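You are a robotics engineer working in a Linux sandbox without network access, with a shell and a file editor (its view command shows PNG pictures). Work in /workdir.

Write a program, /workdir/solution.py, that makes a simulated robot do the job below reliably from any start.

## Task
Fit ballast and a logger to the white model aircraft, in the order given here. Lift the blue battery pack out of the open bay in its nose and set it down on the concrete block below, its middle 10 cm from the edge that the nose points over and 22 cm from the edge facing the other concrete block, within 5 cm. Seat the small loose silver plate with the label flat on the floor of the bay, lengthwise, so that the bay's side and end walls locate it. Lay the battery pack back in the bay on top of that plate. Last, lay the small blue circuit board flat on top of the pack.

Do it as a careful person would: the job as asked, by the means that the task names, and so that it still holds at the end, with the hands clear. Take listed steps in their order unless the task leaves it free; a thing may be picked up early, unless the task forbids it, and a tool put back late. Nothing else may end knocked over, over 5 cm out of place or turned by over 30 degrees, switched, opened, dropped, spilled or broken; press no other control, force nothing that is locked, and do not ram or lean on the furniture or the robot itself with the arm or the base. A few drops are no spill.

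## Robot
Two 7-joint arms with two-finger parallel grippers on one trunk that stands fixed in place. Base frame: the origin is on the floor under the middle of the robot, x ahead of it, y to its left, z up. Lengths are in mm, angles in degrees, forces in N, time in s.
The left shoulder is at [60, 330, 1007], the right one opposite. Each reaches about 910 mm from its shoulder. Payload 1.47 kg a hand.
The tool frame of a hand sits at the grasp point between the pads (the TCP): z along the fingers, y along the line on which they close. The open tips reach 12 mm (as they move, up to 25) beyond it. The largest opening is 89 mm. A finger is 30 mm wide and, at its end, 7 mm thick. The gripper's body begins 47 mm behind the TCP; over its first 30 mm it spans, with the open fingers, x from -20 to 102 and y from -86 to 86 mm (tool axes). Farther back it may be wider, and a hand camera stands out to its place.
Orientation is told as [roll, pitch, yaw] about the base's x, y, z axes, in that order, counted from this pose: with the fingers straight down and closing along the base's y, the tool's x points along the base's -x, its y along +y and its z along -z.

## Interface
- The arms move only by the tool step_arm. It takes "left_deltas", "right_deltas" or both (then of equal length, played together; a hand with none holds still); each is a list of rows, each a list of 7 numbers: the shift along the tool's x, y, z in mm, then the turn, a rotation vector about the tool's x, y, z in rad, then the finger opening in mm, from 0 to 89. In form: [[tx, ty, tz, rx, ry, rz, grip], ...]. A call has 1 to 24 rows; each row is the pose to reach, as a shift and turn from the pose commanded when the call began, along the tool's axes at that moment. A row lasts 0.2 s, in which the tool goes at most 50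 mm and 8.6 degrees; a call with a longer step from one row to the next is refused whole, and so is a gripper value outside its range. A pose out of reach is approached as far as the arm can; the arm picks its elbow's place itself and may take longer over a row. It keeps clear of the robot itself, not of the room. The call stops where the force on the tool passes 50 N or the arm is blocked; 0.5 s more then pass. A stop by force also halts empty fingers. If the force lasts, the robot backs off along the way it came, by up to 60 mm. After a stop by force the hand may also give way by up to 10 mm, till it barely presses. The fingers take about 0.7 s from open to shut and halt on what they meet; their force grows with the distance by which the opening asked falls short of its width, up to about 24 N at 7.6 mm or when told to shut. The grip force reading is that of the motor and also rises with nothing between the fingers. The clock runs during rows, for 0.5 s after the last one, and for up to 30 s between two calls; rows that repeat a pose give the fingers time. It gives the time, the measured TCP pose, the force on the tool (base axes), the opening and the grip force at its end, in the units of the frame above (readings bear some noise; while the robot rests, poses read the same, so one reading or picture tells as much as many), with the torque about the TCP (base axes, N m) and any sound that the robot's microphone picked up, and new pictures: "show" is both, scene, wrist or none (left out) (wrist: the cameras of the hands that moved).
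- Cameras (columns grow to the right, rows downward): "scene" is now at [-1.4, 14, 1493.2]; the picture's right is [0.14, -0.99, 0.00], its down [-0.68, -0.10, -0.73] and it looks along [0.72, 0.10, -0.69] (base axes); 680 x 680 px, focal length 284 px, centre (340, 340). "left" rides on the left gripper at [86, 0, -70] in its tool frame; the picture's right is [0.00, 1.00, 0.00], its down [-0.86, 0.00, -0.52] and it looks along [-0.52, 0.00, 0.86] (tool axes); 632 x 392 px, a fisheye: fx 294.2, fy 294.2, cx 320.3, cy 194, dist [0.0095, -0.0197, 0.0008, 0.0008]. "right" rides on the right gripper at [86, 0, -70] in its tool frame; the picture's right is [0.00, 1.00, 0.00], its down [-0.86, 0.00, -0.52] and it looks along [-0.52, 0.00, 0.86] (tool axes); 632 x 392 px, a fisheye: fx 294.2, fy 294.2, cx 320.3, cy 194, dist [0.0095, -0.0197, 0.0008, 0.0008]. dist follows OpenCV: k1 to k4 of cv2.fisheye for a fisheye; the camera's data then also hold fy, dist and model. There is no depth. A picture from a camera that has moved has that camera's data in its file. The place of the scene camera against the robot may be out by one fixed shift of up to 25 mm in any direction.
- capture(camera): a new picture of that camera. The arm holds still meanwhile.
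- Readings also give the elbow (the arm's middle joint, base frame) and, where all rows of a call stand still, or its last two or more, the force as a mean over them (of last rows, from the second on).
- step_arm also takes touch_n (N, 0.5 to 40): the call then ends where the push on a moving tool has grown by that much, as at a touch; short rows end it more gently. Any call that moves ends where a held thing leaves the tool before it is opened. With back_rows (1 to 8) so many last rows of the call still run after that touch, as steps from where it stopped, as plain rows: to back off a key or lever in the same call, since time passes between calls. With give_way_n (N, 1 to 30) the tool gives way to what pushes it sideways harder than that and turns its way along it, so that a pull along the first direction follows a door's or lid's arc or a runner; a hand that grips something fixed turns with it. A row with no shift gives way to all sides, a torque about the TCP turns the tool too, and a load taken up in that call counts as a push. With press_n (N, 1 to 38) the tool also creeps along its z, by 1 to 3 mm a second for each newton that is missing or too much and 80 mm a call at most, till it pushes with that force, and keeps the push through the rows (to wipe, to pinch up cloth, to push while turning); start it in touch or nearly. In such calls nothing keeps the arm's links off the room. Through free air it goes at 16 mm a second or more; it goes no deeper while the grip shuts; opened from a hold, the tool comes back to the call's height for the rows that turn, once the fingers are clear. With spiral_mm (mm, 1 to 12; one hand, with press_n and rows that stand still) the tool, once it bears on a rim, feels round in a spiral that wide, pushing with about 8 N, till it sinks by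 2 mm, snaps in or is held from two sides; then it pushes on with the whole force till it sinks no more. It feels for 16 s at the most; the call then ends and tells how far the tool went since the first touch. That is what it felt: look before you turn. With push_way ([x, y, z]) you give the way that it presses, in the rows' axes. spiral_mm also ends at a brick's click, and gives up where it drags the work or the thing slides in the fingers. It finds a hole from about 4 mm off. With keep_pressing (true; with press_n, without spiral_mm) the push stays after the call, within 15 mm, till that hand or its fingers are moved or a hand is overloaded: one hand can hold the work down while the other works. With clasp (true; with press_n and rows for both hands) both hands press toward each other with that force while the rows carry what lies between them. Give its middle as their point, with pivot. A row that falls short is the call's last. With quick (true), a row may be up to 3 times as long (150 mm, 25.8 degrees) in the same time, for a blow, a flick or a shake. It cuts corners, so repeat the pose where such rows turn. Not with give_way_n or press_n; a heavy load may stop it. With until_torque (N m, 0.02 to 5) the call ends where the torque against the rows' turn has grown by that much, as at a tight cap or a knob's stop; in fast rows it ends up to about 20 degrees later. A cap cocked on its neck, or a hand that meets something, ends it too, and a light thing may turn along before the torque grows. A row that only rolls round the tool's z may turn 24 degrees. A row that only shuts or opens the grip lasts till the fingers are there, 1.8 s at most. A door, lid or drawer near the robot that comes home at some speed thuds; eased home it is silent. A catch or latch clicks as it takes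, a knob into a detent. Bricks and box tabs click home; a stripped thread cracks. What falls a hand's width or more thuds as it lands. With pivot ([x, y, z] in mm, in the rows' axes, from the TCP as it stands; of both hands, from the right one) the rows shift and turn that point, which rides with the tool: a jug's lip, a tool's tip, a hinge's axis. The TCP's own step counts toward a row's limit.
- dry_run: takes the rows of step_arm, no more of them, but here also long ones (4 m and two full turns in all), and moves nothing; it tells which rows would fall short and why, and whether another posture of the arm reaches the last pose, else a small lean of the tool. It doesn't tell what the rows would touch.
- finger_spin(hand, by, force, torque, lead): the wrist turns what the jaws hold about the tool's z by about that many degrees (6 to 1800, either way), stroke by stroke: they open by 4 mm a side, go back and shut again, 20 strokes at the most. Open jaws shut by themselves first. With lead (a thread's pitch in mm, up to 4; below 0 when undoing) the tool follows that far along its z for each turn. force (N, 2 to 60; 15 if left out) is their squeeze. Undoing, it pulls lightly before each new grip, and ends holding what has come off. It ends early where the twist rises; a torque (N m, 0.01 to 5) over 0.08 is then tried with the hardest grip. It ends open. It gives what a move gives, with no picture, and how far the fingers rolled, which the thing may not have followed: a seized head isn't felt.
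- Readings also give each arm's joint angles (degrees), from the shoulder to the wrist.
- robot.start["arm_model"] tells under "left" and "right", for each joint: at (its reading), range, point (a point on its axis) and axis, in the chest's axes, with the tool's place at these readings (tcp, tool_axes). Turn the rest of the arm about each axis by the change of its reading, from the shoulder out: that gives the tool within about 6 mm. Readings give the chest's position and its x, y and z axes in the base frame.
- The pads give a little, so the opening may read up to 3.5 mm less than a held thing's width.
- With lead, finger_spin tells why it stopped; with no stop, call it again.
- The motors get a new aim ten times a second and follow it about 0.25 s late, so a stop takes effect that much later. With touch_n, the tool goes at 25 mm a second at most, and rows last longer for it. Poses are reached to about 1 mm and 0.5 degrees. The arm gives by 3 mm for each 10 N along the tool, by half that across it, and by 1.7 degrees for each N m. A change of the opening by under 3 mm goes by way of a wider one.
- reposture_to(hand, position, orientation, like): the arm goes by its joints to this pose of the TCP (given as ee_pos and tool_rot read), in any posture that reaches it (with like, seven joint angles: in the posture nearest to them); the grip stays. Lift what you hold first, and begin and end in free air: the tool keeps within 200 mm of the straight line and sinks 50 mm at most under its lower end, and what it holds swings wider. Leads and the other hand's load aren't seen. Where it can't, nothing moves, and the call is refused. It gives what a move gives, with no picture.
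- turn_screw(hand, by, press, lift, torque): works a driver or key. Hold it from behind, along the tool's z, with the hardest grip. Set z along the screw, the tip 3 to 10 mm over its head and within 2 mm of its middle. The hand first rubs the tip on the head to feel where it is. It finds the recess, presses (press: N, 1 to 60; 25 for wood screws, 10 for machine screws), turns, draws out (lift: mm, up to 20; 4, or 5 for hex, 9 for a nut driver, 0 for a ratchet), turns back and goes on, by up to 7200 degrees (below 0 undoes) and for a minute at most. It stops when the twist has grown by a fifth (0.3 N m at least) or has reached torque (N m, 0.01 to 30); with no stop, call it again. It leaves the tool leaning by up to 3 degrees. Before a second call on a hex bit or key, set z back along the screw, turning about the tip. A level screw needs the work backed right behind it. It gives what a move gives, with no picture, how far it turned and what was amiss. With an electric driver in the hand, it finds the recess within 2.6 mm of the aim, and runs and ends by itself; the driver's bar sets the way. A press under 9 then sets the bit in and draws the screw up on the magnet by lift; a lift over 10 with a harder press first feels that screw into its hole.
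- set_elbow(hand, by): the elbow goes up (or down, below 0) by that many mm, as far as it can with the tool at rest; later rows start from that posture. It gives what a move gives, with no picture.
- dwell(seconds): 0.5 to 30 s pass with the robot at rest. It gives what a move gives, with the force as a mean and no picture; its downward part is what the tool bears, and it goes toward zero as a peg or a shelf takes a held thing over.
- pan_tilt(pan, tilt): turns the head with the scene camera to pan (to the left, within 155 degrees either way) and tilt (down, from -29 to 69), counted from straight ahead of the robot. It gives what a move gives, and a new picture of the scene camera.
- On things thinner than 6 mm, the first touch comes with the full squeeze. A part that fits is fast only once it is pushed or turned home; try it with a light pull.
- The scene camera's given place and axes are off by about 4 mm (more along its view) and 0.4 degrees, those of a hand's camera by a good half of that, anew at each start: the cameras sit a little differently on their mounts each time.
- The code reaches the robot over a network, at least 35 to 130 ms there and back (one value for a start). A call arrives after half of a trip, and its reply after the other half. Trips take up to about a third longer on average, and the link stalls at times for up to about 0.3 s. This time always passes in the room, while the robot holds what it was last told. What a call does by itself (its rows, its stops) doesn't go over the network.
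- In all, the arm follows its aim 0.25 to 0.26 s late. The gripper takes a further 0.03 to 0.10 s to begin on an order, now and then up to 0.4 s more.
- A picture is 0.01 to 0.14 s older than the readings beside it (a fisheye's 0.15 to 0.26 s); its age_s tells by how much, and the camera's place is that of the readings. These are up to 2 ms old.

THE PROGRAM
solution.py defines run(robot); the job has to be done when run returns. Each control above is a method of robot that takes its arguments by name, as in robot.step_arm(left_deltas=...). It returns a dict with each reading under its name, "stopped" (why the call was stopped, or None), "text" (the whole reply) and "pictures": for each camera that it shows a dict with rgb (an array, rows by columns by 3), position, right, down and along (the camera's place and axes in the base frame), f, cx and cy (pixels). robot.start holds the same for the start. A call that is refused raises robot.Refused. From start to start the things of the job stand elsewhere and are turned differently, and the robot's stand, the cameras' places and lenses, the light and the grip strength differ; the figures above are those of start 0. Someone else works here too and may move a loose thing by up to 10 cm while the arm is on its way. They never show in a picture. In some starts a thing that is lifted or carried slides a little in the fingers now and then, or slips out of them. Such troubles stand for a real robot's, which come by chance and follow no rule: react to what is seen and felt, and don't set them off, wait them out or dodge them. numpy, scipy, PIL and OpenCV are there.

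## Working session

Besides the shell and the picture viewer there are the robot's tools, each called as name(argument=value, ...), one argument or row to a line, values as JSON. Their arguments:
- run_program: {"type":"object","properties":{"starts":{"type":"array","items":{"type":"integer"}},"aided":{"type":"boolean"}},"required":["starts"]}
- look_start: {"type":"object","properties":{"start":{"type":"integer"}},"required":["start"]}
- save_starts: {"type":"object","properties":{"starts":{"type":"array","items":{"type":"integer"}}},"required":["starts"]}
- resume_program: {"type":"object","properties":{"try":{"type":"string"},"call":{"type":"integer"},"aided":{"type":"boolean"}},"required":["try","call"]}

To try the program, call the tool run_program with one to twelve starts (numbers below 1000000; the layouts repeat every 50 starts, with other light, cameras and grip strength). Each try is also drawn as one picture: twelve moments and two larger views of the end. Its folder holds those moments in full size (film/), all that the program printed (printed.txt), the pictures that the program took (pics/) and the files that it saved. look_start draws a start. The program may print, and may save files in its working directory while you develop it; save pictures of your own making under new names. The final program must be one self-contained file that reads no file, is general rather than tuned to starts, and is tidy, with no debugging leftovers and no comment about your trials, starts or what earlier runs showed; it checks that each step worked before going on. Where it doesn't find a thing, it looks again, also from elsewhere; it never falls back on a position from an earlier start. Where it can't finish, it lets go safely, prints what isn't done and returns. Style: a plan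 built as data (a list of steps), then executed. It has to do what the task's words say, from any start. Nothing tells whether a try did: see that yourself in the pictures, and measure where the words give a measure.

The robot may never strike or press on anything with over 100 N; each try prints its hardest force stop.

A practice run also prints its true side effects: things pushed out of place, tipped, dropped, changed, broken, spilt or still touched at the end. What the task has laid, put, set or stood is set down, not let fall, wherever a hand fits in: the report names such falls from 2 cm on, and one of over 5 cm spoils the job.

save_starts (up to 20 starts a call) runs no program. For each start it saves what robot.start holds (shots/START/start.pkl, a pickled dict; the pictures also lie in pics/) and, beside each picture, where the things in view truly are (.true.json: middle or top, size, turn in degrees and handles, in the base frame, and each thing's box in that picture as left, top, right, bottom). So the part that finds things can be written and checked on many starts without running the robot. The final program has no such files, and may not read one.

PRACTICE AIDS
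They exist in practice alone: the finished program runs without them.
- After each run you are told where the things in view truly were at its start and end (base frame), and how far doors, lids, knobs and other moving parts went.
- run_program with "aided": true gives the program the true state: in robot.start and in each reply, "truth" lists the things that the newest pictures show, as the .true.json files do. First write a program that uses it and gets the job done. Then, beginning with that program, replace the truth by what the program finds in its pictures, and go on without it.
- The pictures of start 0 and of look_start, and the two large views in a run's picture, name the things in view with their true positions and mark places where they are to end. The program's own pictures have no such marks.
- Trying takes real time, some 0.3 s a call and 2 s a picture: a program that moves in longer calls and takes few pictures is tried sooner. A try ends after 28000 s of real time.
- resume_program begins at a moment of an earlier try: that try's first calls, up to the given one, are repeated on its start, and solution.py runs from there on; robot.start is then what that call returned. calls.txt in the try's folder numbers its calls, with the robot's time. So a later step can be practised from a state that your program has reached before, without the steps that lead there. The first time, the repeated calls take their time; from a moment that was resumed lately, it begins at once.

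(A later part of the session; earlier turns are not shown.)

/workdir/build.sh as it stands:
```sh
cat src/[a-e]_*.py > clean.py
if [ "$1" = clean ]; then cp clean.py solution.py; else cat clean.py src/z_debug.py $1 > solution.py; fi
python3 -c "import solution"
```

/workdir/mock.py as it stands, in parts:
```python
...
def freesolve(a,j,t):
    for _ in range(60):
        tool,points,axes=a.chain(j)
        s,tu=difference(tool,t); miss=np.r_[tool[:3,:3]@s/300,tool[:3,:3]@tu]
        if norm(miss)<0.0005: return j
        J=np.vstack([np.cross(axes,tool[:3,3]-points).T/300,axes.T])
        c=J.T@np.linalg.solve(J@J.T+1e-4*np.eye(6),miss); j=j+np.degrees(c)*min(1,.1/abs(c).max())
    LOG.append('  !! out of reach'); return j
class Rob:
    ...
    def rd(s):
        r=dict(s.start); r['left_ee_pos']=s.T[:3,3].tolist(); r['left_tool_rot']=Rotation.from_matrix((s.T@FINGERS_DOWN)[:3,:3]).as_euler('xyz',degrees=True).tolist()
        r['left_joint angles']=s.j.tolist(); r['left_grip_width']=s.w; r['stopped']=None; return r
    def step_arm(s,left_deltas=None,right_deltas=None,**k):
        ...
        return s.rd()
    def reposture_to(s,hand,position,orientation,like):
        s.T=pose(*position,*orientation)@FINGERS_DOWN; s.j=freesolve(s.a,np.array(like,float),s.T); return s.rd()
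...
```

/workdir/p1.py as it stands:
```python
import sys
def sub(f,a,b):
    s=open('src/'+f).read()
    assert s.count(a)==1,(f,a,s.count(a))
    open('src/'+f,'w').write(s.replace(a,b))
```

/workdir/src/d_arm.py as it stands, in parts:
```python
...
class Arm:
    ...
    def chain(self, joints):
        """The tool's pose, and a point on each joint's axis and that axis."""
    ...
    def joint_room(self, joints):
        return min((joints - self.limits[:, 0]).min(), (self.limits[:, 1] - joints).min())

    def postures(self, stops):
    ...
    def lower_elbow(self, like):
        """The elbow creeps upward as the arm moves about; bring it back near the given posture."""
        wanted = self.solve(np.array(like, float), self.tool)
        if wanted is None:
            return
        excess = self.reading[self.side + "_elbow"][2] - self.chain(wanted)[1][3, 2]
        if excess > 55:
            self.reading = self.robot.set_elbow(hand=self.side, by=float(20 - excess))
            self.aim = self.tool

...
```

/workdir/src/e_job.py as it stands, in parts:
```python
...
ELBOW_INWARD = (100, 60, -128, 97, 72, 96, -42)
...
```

```bash
cd /workdir; python3 - <<'E'
s=open('mock.py').read()
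s=s.replace("r['stopped']=None; return r","r['stopped']=None; r['left_elbow']=s.a.chain(s.j)[1][3]; return r")
s=s.replace("    def reposture_to(","    def set_elbow(s,hand,by):\n        s.j=freesolve(s.a,np.array(ELBOW_INWARD,float),s.T); return s.rd()\n    def reposture_to(")
open('mock.py','w').write(s)
E
cat > mk2.sh <<'E'
export OMP_NUM_THREADS=1; python3 mock.py 1 "range(0,20)" "$1" > v/m1.txt 2>&1 &  python3 mock.py 1 "range(20,40)" "$1" > v/m2.txt 2>&1; wait; cat v/m1.txt v/m2.txt > v/m.txt
E
time sh mk2.sh "[0]"; cut -c1-220 v/m.txt
```

```text
FAIL 0 0 [593, 74] j4 65 cl 12 cpu 0.4 ba(0,0,0,3)>PARKIN pl(90,0,0,7)>ACROSS [Setback: there is no way to grip the plate] [Not done: seat the plate on the floor of the bay; ]
ok   1 0 [663, 145] j4 46 cl 14 cpu 0.3 ba(0,0,0,3)>PARKIN pl(90,0,0,7)>ACROSS pl(270,0,0,7)>BAY_FL ba(0,0,0,7)>ON_PLA ci(180,0,0,7)>ON_PAC
FAIL 2 0 [593, 145] j4 75 cl 12 cpu 0.4 ba(0,0,0,3)>PARKIN pl(0,0,0,7)>ACROSS [Setback: there is no way to grip the plate] [Not done: seat the plate on the floor of the bay; ]
FAIL 3 0 [593, 74] j4 65 cl 15 cpu 0.3 ba(0,0,0,3)>PARKIN pl(0,0,0,7)>ACROSS [Setback: there is no way to grip the plate] [Not done: seat the plate on the floor of the bay; ]
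FAIL 4 0 [628, 109] j4 58 cl 13 cpu 0.4 ba(0,0,0,3)>PARKIN pl(0,0,0,7)>ACROSS [Setback: there is no way to grip the plate] [Not done: seat the plate on the floor of the bay; ]
FAIL 5 0 [628, 109] j4 58 cl 14 cpu 0.4 ba(0,0,0,3)>PARKIN pl(0,0,0,7)>ACROSS [Setback: there is no way to grip the plate] [Not done: seat the plate on the floor of the bay; ]
FAIL 6 0 [557, 109] j4 81 cl 11 cpu 0.3 ba(0,0,0,3)>PARKIN pl(0,0,0,7)>ACROSS [Setback: there is no way to grip the plate] [Not done: seat the plate on the floor of the bay; ]
FAIL 7 0 [593, 74] j4 65 cl 15 cpu 0.3 ba(0,0,0,3)>PARKIN pl(90,0,0,7)>ACROSS [Setback: there is no way to grip the plate] [Not done: seat the plate on the floor of the bay; ]
FAIL 8 0 [628, 109] j4 58 cl 13 cpu 0.4 ba(0,0,0,3)>PARKIN pl(0,0,0,7)>ACROSS [Setback: there is no way to grip the plate] [Not done: seat the plate on the floor of the bay; ]
FAIL 9 0 [628, 109] j4 58 cl 17 cpu 0.4 ba(0,0,0,3)>PARKIN pl(90,0,0,7)>ACROSS [Setback: there is no way to grip the plate] [Not done: seat the plate on the floor of the bay; ]
FAIL 10 0 [663, 74] j4 48 cl 7 cpu 1.4 ba(0,5,0,3)>PARKIN pl(0,0,0,7)>ACROSS pl(90,5,0,7)>BAY_FL ba(0,5,0,7)>ON_PLA [Setback: there is no way to grip the circuit board] [Not done: lay the circuit board on the pack; get t
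FAIL 11 0 [593, 74] j4 65 cl 15 cpu 0.3 ba(0,0,0,3)>PARKIN pl(90,0,0,7)>ACROSS [Setback: there is no way to grip the plate] [Not done: seat the plate on the floor of the bay; ]
ok   12 0 [699, 109] j4 49 cl 10 cpu 1.0 ba(0,10,0,3)>PARKIN pl(0,0,0,7)>ACROSS pl(90,5,0,7)>BAY_FL ba(0,10,0,7)>ON_PLA ci(0,15,14,7)>ON_PAC
ok   13 0 [663, 145] j4 46 cl 15 cpu 0.3 ba(0,0,0,3)>PARKIN pl(90,0,0,7)>ACROSS pl(90,0,0,7)>BAY_FL ba(0,0,0,7)>ON_PLA ci(180,0,0,7)>ON_PAC
ok   14 0 [663, 74] j4 43 cl 14 cpu 0.3 ba(0,5,0,3)>PARKIN pl(0,0,0,7)>ACROSS pl(90,5,0,7)>BAY_FL ba(0,5,0,7)>ON_PLA ci(180,5,0,7)>ON_PAC
ok   15 0 [628, 39] j4 39 cl 12 cpu 0.3 ba(0,0,0,3)>PARKIN pl(180,15,0,7)>ACROSS pl(90,0,0,7)>BAY_FL ba(90,10,7,7)>ON_PLA ci(0,0,0,7)>ON_PAC
FAIL 16 0 [557, 109] j4 81 cl 15 cpu 0.3 ba(0,0,0,3)>PARKIN pl(90,0,0,3)>ACROSS [Setback: there is no way to grip the plate] [Not done: seat the plate on the floor of the bay; ]
FAIL 17 0 [628, 109] j4 58 cl 15 cpu 0.4 ba(0,0,0,3)>PARKIN pl(0,0,0,7)>ACROSS [Setback: there is no way to grip the plate] [Not done: seat the plate on the floor of the bay; ]
FAIL 18 0 [663, 145] j4 47 cl 19 cpu 0.4 ba(0,0,0,3)>PARKIN pl(0,0,0,7)>ACROSS [Setback: there is no way to grip the plate] [Not done: seat the plate on the floor of the bay; ]
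FAIL 19 0 [593, 145] j4 75 cl 12 cpu 0.4 ba(0,0,0,3)>PARKIN pl(0,0,0,7)>ACROSS [Setback: there is no way to grip the plate] [Not done: seat the plate on the floor of the bay; ]
ok   20 0 [663, 74] j4 40 cl 11 cpu 0.7 ba(0,5,0,3)>PARKIN pl(0,0,7,7)>ACROSS pl(90,5,0,7)>BAY_FL ba(90,15,0,7)>ON_PLA ci(180,5,0,7)>ON_PAC
FAIL 21 0 [628, 109] j4 58 cl 14 cpu 0.4 ba(0,0,0,3)>PARKIN pl(0,0,0,7)>ACROSS [Setback: there is no way to grip the plate] [Not done: seat the plate on the floor of the bay; ]
FAIL 22 0 [628, 109] j4 58 cl 17 cpu 0.4 ba(0,0,0,3)>PARKIN pl(90,0,7,7)>ACROSS [Setback: there is no way to grip the plate] [Not done: seat the plate on the floor of the bay; ]
ok   23 0 [593, 74] j4 65 cl 13 cpu 0.3 ba(0,0,0,3)>PARKIN pl(90,0,0,7)>ACROSS pl(270,0,0,7)>BAY_FL ba(90,15,0,7)>ON_PLA ci(0,0,0,7)>ON_PAC
FAIL 24 0 [557, 109] j4 81 cl 15 cpu 0.3 ba(0,0,0,3)>PARKIN pl(90,0,0,7)>ACROSS [Setback: there is no way to grip the plate] [Not done: seat the plate on the floor of the bay; ]
ok   25 0 [663, 74] j4 41 cl 5 cpu 0.5 ba(0,5,0,3)>PARKIN pl(0,0,0,7)>ACROSS pl(90,5,0,7)>BAY_FL ba(0,5,0,7)>ON_PLA ci(270,15,0,7)>ON_PAC
FAIL 26 0 [593, 74] j4 65 cl 15 cpu 0.3 ba(0,0,0,3)>PARKIN pl(90,0,0,7)>ACROSS [Setback: there is no way to grip the plate] [Not done: seat the plate on the floor of the bay; ]
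FAIL 27 0 [593, 145] j4 75 cl 18 cpu 0.4 ba(0,0,0,3)>PARKIN pl(90,0,0,7)>ACROSS [Setback: there is no way to grip the plate] [Not done: seat the plate on the floor of the bay; ]
FAIL 28 0 [628, 109] j4 58 cl 17 cpu 0.4 ba(0,0,0,3)>PARKIN pl(180,15,0,7)>ACROSS [Setback: there is no way to grip the plate] [Not done: seat the plate on the floor of the bay; ]
FAIL 29 0 [628, 109] j4 58 cl 17 cpu 0.4 ba(0,0,0,3)>PARKIN pl(0,0,0,7)>ACROSS [Setback: there is no way to grip the plate] [Not done: seat the plate on the floor of the bay; ]
FAIL 30 0 [593, 74] j4 65 cl 15 cpu 0.3 ba(0,0,0,3)>PARKIN pl(90,0,0,7)>ACROSS [Setback: there is no way to grip the plate] [Not done: seat the plate on the floor of the bay; ]
FAIL 31 0 [628, 109] j4 58 cl 17 cpu 0.4 ba(0,0,0,3)>PARKIN pl(90,0,0,7)>ACROSS [Setback: there is no way to grip the plate] [Not done: seat the plate on the floor of the bay; ]
FAIL 32 0 [628, 180] j4 67 cl 16 cpu 0.4 ba(0,0,0,3)>PARKIN pl(0,0,0,7)>ACROSS [Setback: there is no way to grip the plate] [Not done: seat the plate on the floor of the bay; ]
ok   33 0 [593, 145] j4 75 cl 13 cpu 0.3 ba(0,0,0,3)>PARKIN pl(90,0,0,7)>ACROSS pl(270,0,0,7)>BAY_FL ba(90,15,0,7)>ON_PLA ci(0,0,0,7)>ON_PAC
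ok   34 0 [628, 109] j4 58 cl 14 cpu 0.3 ba(0,0,0,3)>PARKIN pl(90,0,0,7)>ACROSS pl(90,0,0,7)>BAY_FL ba(90,15,0,7)>ON_PLA ci(0,0,0,7)>ON_PAC
FAIL 35 0 [628, 109] j4 58 cl 16 cpu 0.4 ba(0,0,0,3)>PARKIN pl(0,0,0,7)>ACROSS [Setback: there is no way to grip the plate] [Not done: seat the plate on the floor of the bay; ]
FAIL 36 0 [628, 109] j4 58 cl 17 cpu 0.4 ba(0,0,0,3)>PARKIN pl(0,0,0,7)>ACROSS [Setback: there is no way to grip the plate] [Not done: seat the plate on the floor of the bay; ]
FAIL 37 0 [628, 109] j4 58 cl 12 cpu 0.4 ba(0,0,0,3)>PARKIN pl(0,0,0,7)>ACROSS [Setback: there is no way to grip the plate] [Not done: seat the plate on the floor of the bay; ]
FAIL 38 0 [593, 145] j4 75 cl 14 cpu 0.4 ba(0,0,0,3)>PARKIN pl(0,0,0,7)>ACROSS [Setback: there is no way to grip the plate] [Not done: seat the plate on the floor of the bay; ]
ok   39 0 [663, 145] j4 46 cl 14 cpu 0.3 ba(0,0,0,3)>PARKIN pl(90,0,0,7)>ACROSS pl(90,0,0,7)>BAY_FL ba(0,0,0,7)>ON_PLA ci(180,0,0,7)>ON_PAC
real	1m41.588s
user	3m5.755s
sys	0m3.626s
```

```bash
cd /workdir; python3 mock.py 2 "[4]" | cut -c1-170 | head -50;  python3 mock.py 2 "[10]" | cut -c1-170 | grep -A60 "ON_PLA" | grep -v "!!" | head -50
```

```text
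FAIL 4 0 [628, 109] j4 58 cl 13 cpu 2.1      no 2 shaker 9 link 6.0 at [615.  63. 615.] sw 0 [ 71.  97. -76.  79.  94.  75. -43.]
ba(0,0,0,3)>PARKIN
     no 1 shaker 9 link 6.0 at [615.  63. 615.] sw 0 [ 71.  97. -76.  79.  94.  75. -43.]
     no 1 shaker 9 link 6.0 at [615.  63. 615.] sw 0 [ 71.  97. -75.  79.  94.  74. -43.]
     no 2 shaker 6 link 6.0 at [593.  49. 615.] sw 63 [ 76.  98. -77.  83.  96.  76.  20.]
pl(0,0,0,7)>ACROSS
     no 1 shaker 6 link 6.0 at [593.  49. 615.] sw 63 [ 76.  98. -77.  83.  97.  76.  20.]
     no 1 fuselage 34 link 4.8 at [615.  63. 615.] sw -133 [  72.  105.  -84.   79.  104.   82. -175.]
     no 1 shaker 30 link 6.0 at [615.  63. 585.] sw -15 [ 71. 107. -83.  76. 105.  79. -56.]
     no 1 shaker 34 link 7.8 at [614.  64. 586.] sw -15 [ 74. 108. -82.  82. 111.  77. -60.]
     no 1 swing
     no 1 shaker 27 link 6.0 at [620.  58. 585.] sw -15 [ 70. 107. -83.  74. 105.  79. -55.]
     no 1 shaker 33 link 6.0 at [610.  68. 585.] sw -15 [ 72. 107. -83.  78. 106.  80. -58.]
     no 1 shaker 38 link 7.8 at [613.  66. 587.] sw -15 [ 77. 108. -80.  88. 117.  75. -64.]
     no 1 swing
     no 1 shaker 31 link 7.8 at [618.  59. 586.] sw -15 [ 73. 108. -82.  80. 111.  77. -59.]
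     no 1 shaker 38 link 7.8 at [609.  70. 586.] sw -15 [ 75. 108. -81.  84. 111.  77. -61.]
     no 1 swing
     no 1 swing
     no 1 shaker 23 link 6.0 at [624.  52. 585.] sw -15 [ 69. 107. -84.  71. 105.  79. -54.]
     no 1 shaker 36 link 6.0 at [606.  74. 585.] sw -15 [ 73. 107. -82.  80. 106.  80. -59.]
     no 1 fuselage 41 link 4.8 at [611.  67. 615.] sw -15 [ 81. 106. -80.  95. 121.  76. -68.]
     no 1 swing
     no 1 shaker 35 link 7.8 at [617.  60. 587.] sw -15 [ 76. 108. -80.  86. 117.  75. -63.]
     no 1 shaker 41 link 7.8 at [608.  71. 587.] sw -15 [ 78. 108. -80.  89. 117.  76. -65.]
     no 1 swing
     no 1 swing
     no 1 shaker 28 link 7.8 at [623.  54. 586.] sw -15 [ 72. 108. -82.  78. 110.  77. -58.]
     no 1 shaker 41 link 6.0 at [605.  75. 586.] sw -15 [ 76. 108. -81.  86. 112.  78. -62.]
     no 1 shaker 46 link 7.8 at [610.  68. 615.] sw -15 [ 83. 107. -79.  99. 128.  75. -72.]
     no 1 swing
     no 1 swing
     no 1 swing
     no 1 shaker 38 link 7.8 at [616.  62. 615.] sw -15 [ 80. 106. -81.  93. 121.  76. -68.]
     no 1 fuselage 41 link 4.8 at [607.  72. 615.] sw -15 [ 82. 106. -80.  97. 122.  77. -69.]
     no 1 swing
     no 1 swing
     no 1 shaker 31 link 7.8 at [622.  55. 587.] sw -15 [ 75. 108. -81.  84. 116.  75. -62.]
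     no 1 shaker 46 link 7.8 at [603.  76. 587.] sw -15 [ 79. 108. -79.  91. 118.  76. -66.]
     no 1 swing
     no 1 swing
     no 1 shaker 12 link 4.8 at [620.  58. 615.] sw 165 [ 46.  99. -78.  33.  73.  92. 145.]
     no 1 shaker 42 link 7.8 at [615.  63. 615.] sw -15 [ 82. 107. -79.  97. 128.  75. -71.]
     no 1 fuselage 48 link 4.8 at [606.  74. 615.] sw -15 [ 84. 107. -78. 101. 128.  75. -73.]
     no 1 swing
     no 1 swing
     no 1 shaker 35 link 7.8 at [621.  57. 615.] sw -15 [ 79. 106. -81.  92. 121.  75. -67.]
     no 1 fuselage 41 link 4.8 at [602.  78. 615.] sw -15 [ 82. 106. -79.  98. 122.  77. -70.]
     no 1 fuselage 68 link 4.8 at [569.  42. 615.] sw -10 [ 96. 106. -72. 110. 139.  68. -70.]
     no 1 swing
ba(0,5,0,7)>ON_PLA
     no 1 shaker 23 link 6.0 at [642. -78. 615.] sw 73 [ 44. 100. -67.  19.  71.  73.  65.]
     no 1 propeller 77 link 4.8 at [569. -61. 615.] sw -42 [ 89. 106. -81.  89. 121.  72. -81.]
     no 1 shaker 29 link 6.0 at [640. -79. 615.] sw 73 [ 52. 102. -83.  29.  85.  74.  63.]
     no 1 propeller 40 link 3.0 at [642. -78. 615.] sw -17 [  47.  105. -102.   24.  107.   80.  -28.]
     no 1 shaker 18 link 6.0 at [647. -74. 615.] sw 73 [ 43. 101. -72.  18.  76.  74.  64.]
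     no 1 propeller 22 link 3.0 at [637. -82. 615.] sw 73 [ 42.  96. -39.  20.  42.  68.  67.]
     no 1 fuselage 77 link 4.8 at [584. -63. 615.] sw -55 [ 83. 107. -84.  82. 121.  77. -92.]
     no 1 shaker 39 link 6.0 at [639. -81. 615.] sw 73 [ 58. 103. -84.  36.  83.  71.  63.]
     no 1 propeller 77 link 4.8 at [567. -62. 615.] sw -42 [ 90. 106. -80.  89. 121.  71. -80.]
     no 1 propeller 77 link 4.6 at [571. -59. 615.] sw -42 [ 89. 106. -81.  89. 121.  72. -81.]
     no 1 shaker 65 link 7.8 at [641. -77. 572.] sw -17 [ 53. 108. -87.  33. 101.  70. -34.]
     no 1 propeller 52 link 3.0 at [631. -75. 615.] sw 149 [ 58. 100. -77.  39.  83.  73. 133.]
     no 1 shaker 23 link 6.0 at [646. -75. 615.] sw 73 [ 48. 102. -84.  24.  84.  74.  64.]
     no 1 shaker 35 link 6.0 at [635. -84. 615.] sw 73 [ 55. 102. -82.  32.  85.  74.  62.]
     no 1 propeller 44 link 3.0 at [646. -83. 615.] sw -17 [  44.  108. -121.   22.  125.   84.  -25.]
     no 1 propeller 41 link 3.0 at [638. -73. 615.] sw -17 [ 52. 103. -89.  31.  96.  78. -31.]
     no 1 fuselage 70 link 4.8 at [585. -63. 615.] sw -55 [ 82. 107. -84.  82. 124.  78. -94.]
     no 1 shaker 13 link 6.0 at [653. -69. 615.] sw 73 [ 42. 101. -73.  17.  77.  74.  64.]
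     no 1 shaker 32 link 6.0 at [631. -87. 615.] sw 73 [ 48. 102. -81.  23.  87.  76.  63.]
     no 1 shaker 49 link 6.0 at [637. -82. 577.] sw 73 [ 49. 102. -51.  22.  41.  61.  77.]
     no 1 propeller 78 link 3.8 at [582. -66. 615.] sw -55 [ 83. 107. -84.  82. 121.  77. -92.]
     no 1 fuselage 74 link 4.8 at [587. -61. 615.] sw -55 [ 82. 107. -84.  81. 121.  77. -92.]
     no 1 shaker 68 link 7.8 at [640. -75. 573.] sw -17 [ 63. 108. -84.  49. 107.  67. -42.]
     no 1 propeller 63 link 3.0 at [622. -74. 615.] sw 134 [ 58. 101. -80.  37.  80.  75. 123.]
     no 1 shaker 32 link 6.0 at [644. -76. 615.] sw 73 [ 56. 103. -84.  34.  83.  71.  63.]
     no 1 shaker 45 link 6.0 at [633. -85. 615.] sw 73 [ 60. 103. -84.  38.  83.  71.  63.]
     no 1 propeller 78 link 4.8 at [565. -64. 615.] sw -42 [ 90. 106. -80.  89. 121.  71. -80.]
     no 1 propeller 76 link 4.6 at [573. -57. 615.] sw -42 [ 89. 106. -81.  88. 121.  72. -81.]
     no 1 shaker 62 link 7.8 at [645. -82. 572.] sw -17 [  40.  113. -139.   17.  144.   76.  -22.]
     no 1 shaker 68 link 7.8 at [636. -71. 572.] sw -17 [ 58. 107. -86.  41. 102.  70. -37.]
     no 1 propeller 36 link 3.0 at [638. -73. 615.] sw 163 [ 51. 100. -77.  31.  84.  75. 149.]
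     no 1 propeller 47 link 3.0 at [635. -80. 615.] sw 149 [ 53. 101. -78.  31.  83.  73. 137.]
     no 1 fuselage 66 link 4.8 at [586. -62. 615.] sw -54 [ 81. 106. -83.  82. 126.  80. -95.]
     no 1 shaker 18 link 6.0 at [651. -70. 615.] sw 73 [ 47.  97. -56.  25.  56.  68.  65.]
     no 1 shaker 42 link 6.0 at [630. -88. 615.] sw 73 [ 57. 102. -82.  35.  86.  73.  61.]
     no 1 propeller 41 link 3.0 at [651. -89. 615.] sw -17 [  42.  109. -136.   20.  139.   85.  -23.]
     no 1 shaker 69 link 7.8 at [633. -67. 571.] sw -17 [  42.  110. -119.   17.  123.   78.  -24.]
     no 1 shaker 59 link 6.0 at [636. -83. 578.] sw 73 [ 56. 108. -88.  26.  77.  66.  74.]
     no 1 fuselage 73 link 4.8 at [582. -65. 615.] sw -55 [ 82. 107. -83.  82. 124.  78. -94.]
     no 1 fuselage 68 link 4.8 at [588. -61. 615.] sw -55 [ 81. 107. -84.  82. 124.  79. -94.]
     no 1 shaker 71 link 7.8 at [639. -74. 574.] sw -17 [ 68. 108. -82.  59. 114.  64. -48.]
     no 1 propeller 36 link 3.0 at [623. -75. 615.] sw 134 [ 45.  97. -42.  17.  34.  75. 136.]
     no 1 shaker 43 link 6.0 at [643. -77. 615.] sw 73 [ 61. 104. -85.  38.  81.  69.  65.]
     no 1 shaker 55 link 6.0 at [632. -86. 577.] sw 73 [ 53. 107. -86.  24.  79.  67.  72.]
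     no 1 propeller 79 link 3.8 at [579. -68. 615.] sw -55 [ 84. 107. -84.  82. 121.  77. -92.]
     no 1 propeller 73 link 4.6 at [574. -57. 615.] sw -42 [ 88. 106. -80.  89. 123.  73. -82.]
     no 1 shaker 65 link 7.8 at [644. -81. 573.] sw -17 [ 60. 108. -85.  45. 106.  66. -40.]
     no 1 shaker 71 link 7.8 at [635. -70. 573.] sw -17 [ 65. 108. -84.  53. 108.  67. -44.]
```

```bash
cd /workdir; python3 - <<'E'
from p1 import sub
sub('d_arm.py','''        return min((joints - self.limits[:, 0]).min(), (self.limits[:, 1] - joints).min())
''','''        """How far elbow and wrist are from their limits; the arm itself steers clear of the others."""
        return np.minimum(joints - self.limits[:, 0], self.limits[:, 1] - joints)[3:].min()
''')
sub('d_arm.py','excess > 55','excess > 70')
sub('d_arm.py','20 - excess','30 - excess')
s=open('mock.py').read()
s=s.replace("s.j=freesolve(s.a,np.array(ELBOW_INWARD,float),s.T); return s.rd()\n","k=freesolve(s.a,np.array(ELBOW_INWARD,float),s.T); s.j=freesolve(s.a,s.j+(k-s.j)*by/(by-30),s.T); return s.rd()\n")
open('mock.py','w').write(s)
E
sh build.sh; time sh mk2.sh "[0]"; cut -c1-220 v/m.txt
```

```text
ok   0 0 [593, 74] j4 65 cl 28 cpu 0.3 ba(0,0,0,3)>PARKIN pl(0,0,0,7)>ACROSS pl(90,0,0,7)>BAY_FL ba(0,0,0,7)>ON_PLA ci(0,0,0,7)>ON_PAC
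ok   1 0 [663, 145] j4 46 cl 19 cpu 0.3 ba(0,0,0,3)>PARKIN pl(0,0,0,7)>ACROSS pl(270,0,0,7)>BAY_FL ba(0,0,0,7)>ON_PLA ci(180,0,0,7)>ON_PAC
ok   2 0 [593, 145] j4 74 cl 19 cpu 0.3 ba(0,0,0,3)>PARKIN pl(0,0,0,7)>ACROSS pl(90,0,0,7)>BAY_FL ba(0,0,0,7)>ON_PLA ci(0,0,0,7)>ON_PAC
ok   3 0 [593, 74] j4 65 cl 17 cpu 0.3 ba(0,0,0,3)>PARKIN pl(0,0,0,7)>ACROSS pl(90,0,0,7)>BAY_FL ba(0,0,0,7)>ON_PLA ci(0,0,0,7)>ON_PAC
ok   4 0 [628, 109] j4 57 cl 23 cpu 0.4 ba(0,0,0,3)>PARKIN pl(0,0,0,7)>ACROSS pl(90,0,0,7)>BAY_FL ba(0,0,0,7)>ON_PLA ci(180,0,0,7)>ON_PAC
ok   5 0 [628, 109] j4 57 cl 20 cpu 0.3 ba(0,0,0,3)>PARKIN pl(0,0,0,7)>ACROSS pl(270,0,0,7)>BAY_FL ba(0,0,0,7)>ON_PLA ci(0,0,0,7)>ON_PAC
ok   6 0 [557, 109] j4 80 cl 23 cpu 0.3 ba(0,0,0,3)>PARKIN pl(0,0,0,7)>ACROSS pl(90,0,0,7)>BAY_FL ba(0,0,0,7)>ON_PLA ci(180,0,0,7)>ON_PAC
ok   7 0 [593, 74] j4 65 cl 27 cpu 0.3 ba(0,0,0,3)>PARKIN pl(0,0,0,7)>ACROSS pl(270,0,0,7)>BAY_FL ba(0,0,0,7)>ON_PLA ci(180,0,0,7)>ON_PAC
ok   8 0 [628, 109] j4 57 cl 22 cpu 0.3 ba(0,0,0,3)>PARKIN pl(0,0,0,7)>ACROSS pl(90,0,0,7)>BAY_FL ba(0,0,0,7)>ON_PLA ci(180,0,0,7)>ON_PAC
ok   9 0 [628, 109] j4 58 cl 27 cpu 0.3 ba(0,0,0,3)>PARKIN pl(0,0,0,7)>ACROSS pl(270,0,0,7)>BAY_FL ba(0,0,0,7)>ON_PLA ci(180,0,0,7)>ON_PAC
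ok   10 0 [663, 74] j4 41 cl 7 cpu 0.5 ba(0,5,0,3)>PARKIN pl(0,0,0,7)>ACROSS pl(90,5,0,7)>BAY_FL ba(0,5,0,7)>ON_PLA ci(90,15,0,7)>ON_PAC
ok   11 0 [593, 74] j4 65 cl 27 cpu 0.3 ba(0,0,0,3)>PARKIN pl(0,0,0,7)>ACROSS pl(270,0,0,7)>BAY_FL ba(0,0,0,7)>ON_PLA ci(180,0,0,7)>ON_PAC
ok   12 0 [699, 109] j4 46 cl 10 cpu 0.3 ba(0,10,0,3)>PARKIN pl(0,0,0,7)>ACROSS pl(90,5,0,7)>BAY_FL ba(0,10,0,7)>ON_PLA ci(0,10,0,7)>ON_PAC
ok   13 0 [663, 145] j4 46 cl 19 cpu 0.3 ba(0,0,0,3)>PARKIN pl(0,0,0,7)>ACROSS pl(90,0,0,7)>BAY_FL ba(0,0,0,7)>ON_PLA ci(0,0,0,7)>ON_PAC
ok   14 0 [663, 74] j4 43 cl 14 cpu 0.3 ba(0,5,0,3)>PARKIN pl(0,0,0,7)>ACROSS pl(90,5,0,7)>BAY_FL ba(0,5,0,7)>ON_PLA ci(180,5,0,7)>ON_PAC
ok   15 0 [628, 39] j4 39 cl 12 cpu 0.3 ba(0,0,0,3)>PARKIN pl(0,0,0,7)>ACROSS pl(90,0,0,7)>BAY_FL ba(0,0,0,7)>ON_PLA ci(0,0,0,7)>ON_PAC
ok   16 0 [557, 109] j4 80 cl 24 cpu 0.3 ba(0,0,0,3)>PARKIN pl(0,0,0,7)>ACROSS pl(90,0,0,7)>BAY_FL ba(0,0,0,7)>ON_PLA ci(0,0,0,7)>ON_PAC
ok   17 0 [628, 109] j4 57 cl 19 cpu 0.3 ba(0,0,0,3)>PARKIN pl(0,0,0,7)>ACROSS pl(90,0,0,7)>BAY_FL ba(0,0,0,7)>ON_PLA ci(180,0,0,7)>ON_PAC
ok   18 0 [663, 145] j4 47 cl 14 cpu 0.3 ba(0,0,0,3)>PARKIN pl(180,0,0,7)>ACROSS pl(270,0,0,7)>BAY_FL ba(0,0,0,7)>ON_PLA ci(180,0,0,7)>ON_PAC
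ok   19 0 [593, 145] j4 74 cl 19 cpu 0.3 ba(0,0,0,3)>PARKIN pl(0,0,0,7)>ACROSS pl(90,0,0,7)>BAY_FL ba(0,0,0,7)>ON_PLA ci(180,0,0,7)>ON_PAC
ok   20 0 [663, 74] j4 48 cl 15 cpu 0.3 ba(0,5,0,3)>PARKIN pl(0,0,7,7)>ACROSS pl(90,5,0,7)>BAY_FL ba(0,5,0,7)>ON_PLA ci(0,5,0,7)>ON_PAC
ok   21 0 [628, 109] j4 57 cl 22 cpu 0.3 ba(0,0,0,3)>PARKIN pl(0,0,0,7)>ACROSS pl(90,0,0,7)>BAY_FL ba(0,0,0,7)>ON_PLA ci(180,0,0,7)>ON_PAC
ok   22 0 [628, 109] j4 57 cl 27 cpu 0.3 ba(0,0,0,3)>PARKIN pl(270,0,-7,7)>ACROSS pl(270,0,0,7)>BAY_FL ba(0,0,0,7)>ON_PLA ci(180,0,0,7)>ON_PAC
ok   23 0 [593, 74] j4 65 cl 29 cpu 0.3 ba(0,0,0,3)>PARKIN pl(0,0,0,7)>ACROSS pl(270,0,0,7)>BAY_FL ba(0,0,0,7)>ON_PLA ci(0,0,0,7)>ON_PAC
ok   24 0 [557, 109] j4 80 cl 24 cpu 0.3 ba(0,0,0,3)>PARKIN pl(0,0,0,7)>ACROSS pl(270,0,0,7)>BAY_FL ba(0,0,0,7)>ON_PLA ci(0,0,0,7)>ON_PAC
ok   25 0 [663, 74] j4 41 cl 5 cpu 1.1 ba(0,5,0,3)>PARKIN pl(0,0,0,7)>ACROSS pl(90,5,0,7)>BAY_FL ba(0,5,0,7)>ON_PLA ci(270,15,0,7)>ON_PAC
ok   26 0 [593, 74] j4 61 cl 28 cpu 0.3 ba(0,0,0,3)>PARKIN pl(0,0,0,7)>ACROSS pl(270,0,0,7)>BAY_FL ba(0,0,0,7)>ON_PLA ci(0,0,0,7)>ON_PAC
ok   27 0 [593, 145] j4 74 cl 20 cpu 0.3 ba(0,0,0,3)>PARKIN pl(0,0,0,7)>ACROSS pl(90,0,0,7)>BAY_FL ba(0,0,0,7)>ON_PLA ci(0,0,0,7)>ON_PAC
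ok   28 0 [628, 109] j4 57 cl 27 cpu 0.3 ba(0,0,0,3)>PARKIN pl(0,0,0,7)>ACROSS pl(90,0,0,7)>BAY_FL ba(0,0,0,7)>ON_PLA ci(180,0,0,7)>ON_PAC
ok   29 0 [628, 109] j4 58 cl 17 cpu 0.3 ba(0,0,0,3)>PARKIN pl(180,0,0,7)>ACROSS pl(90,0,0,7)>BAY_FL ba(0,0,0,7)>ON_PLA ci(0,0,0,7)>ON_PAC
ok   30 0 [593, 74] j4 65 cl 27 cpu 0.3 ba(0,0,0,3)>PARKIN pl(0,0,0,7)>ACROSS pl(90,0,0,7)>BAY_FL ba(0,0,0,7)>ON_PLA ci(180,0,0,7)>ON_PAC
ok   31 0 [628, 109] j4 56 cl 27 cpu 0.3 ba(0,0,0,3)>PARKIN pl(0,0,0,7)>ACROSS pl(270,0,0,7)>BAY_FL ba(0,0,0,7)>ON_PLA ci(180,0,0,7)>ON_PAC
ok   32 0 [628, 180] j4 67 cl 17 cpu 0.3 ba(0,0,0,3)>PARKIN pl(0,0,0,7)>ACROSS pl(90,0,0,7)>BAY_FL ba(0,0,0,7)>ON_PLA ci(0,0,0,7)>ON_PAC
ok   33 0 [593, 145] j4 74 cl 21 cpu 0.3 ba(0,0,0,3)>PARKIN pl(0,0,0,7)>ACROSS pl(270,0,0,7)>BAY_FL ba(0,0,0,7)>ON_PLA ci(0,0,0,7)>ON_PAC
ok   34 0 [628, 109] j4 57 cl 27 cpu 0.3 ba(0,0,0,3)>PARKIN pl(0,0,0,7)>ACROSS pl(90,0,0,7)>BAY_FL ba(0,0,0,7)>ON_PLA ci(180,0,0,7)>ON_PAC
ok   35 0 [628, 109] j4 56 cl 17 cpu 0.3 ba(0,0,0,3)>PARKIN pl(0,0,0,7)>ACROSS pl(90,0,0,7)>BAY_FL ba(0,0,0,7)>ON_PLA ci(180,0,0,7)>ON_PAC
ok   36 0 [628, 109] j4 57 cl 15 cpu 0.3 ba(0,0,0,3)>PARKIN pl(0,0,0,7)>ACROSS pl(270,0,0,7)>BAY_FL ba(0,0,0,7)>ON_PLA ci(180,0,0,7)>ON_PAC
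ok   37 0 [628, 109] j4 57 cl 24 cpu 0.3 ba(0,0,0,3)>PARKIN pl(0,0,0,7)>ACROSS pl(270,0,0,7)>BAY_FL ba(0,0,0,7)>ON_PLA ci(180,0,0,7)>ON_PAC
ok   38 0 [593, 145] j4 74 cl 19 cpu 0.3 ba(0,0,0,3)>PARKIN pl(0,0,0,7)>ACROSS pl(270,0,0,7)>BAY_FL ba(0,0,0,7)>ON_PLA ci(180,0,0,7)>ON_PAC
ok   39 0 [663, 145] j4 46 cl 19 cpu 0.3 ba(0,0,0,3)>PARKIN pl(0,0,0,7)>ACROSS pl(90,0,0,7)>BAY_FL ba(0,0,0,7)>ON_PLA ci(180,0,0,7)>ON_PAC
real	0m44.345s
user	1m22.351s
sys	0m2.797s
```

```bash
cd /workdir; (sh mk2.sh "range(1,10)" &)
```

```text
(no output)
```

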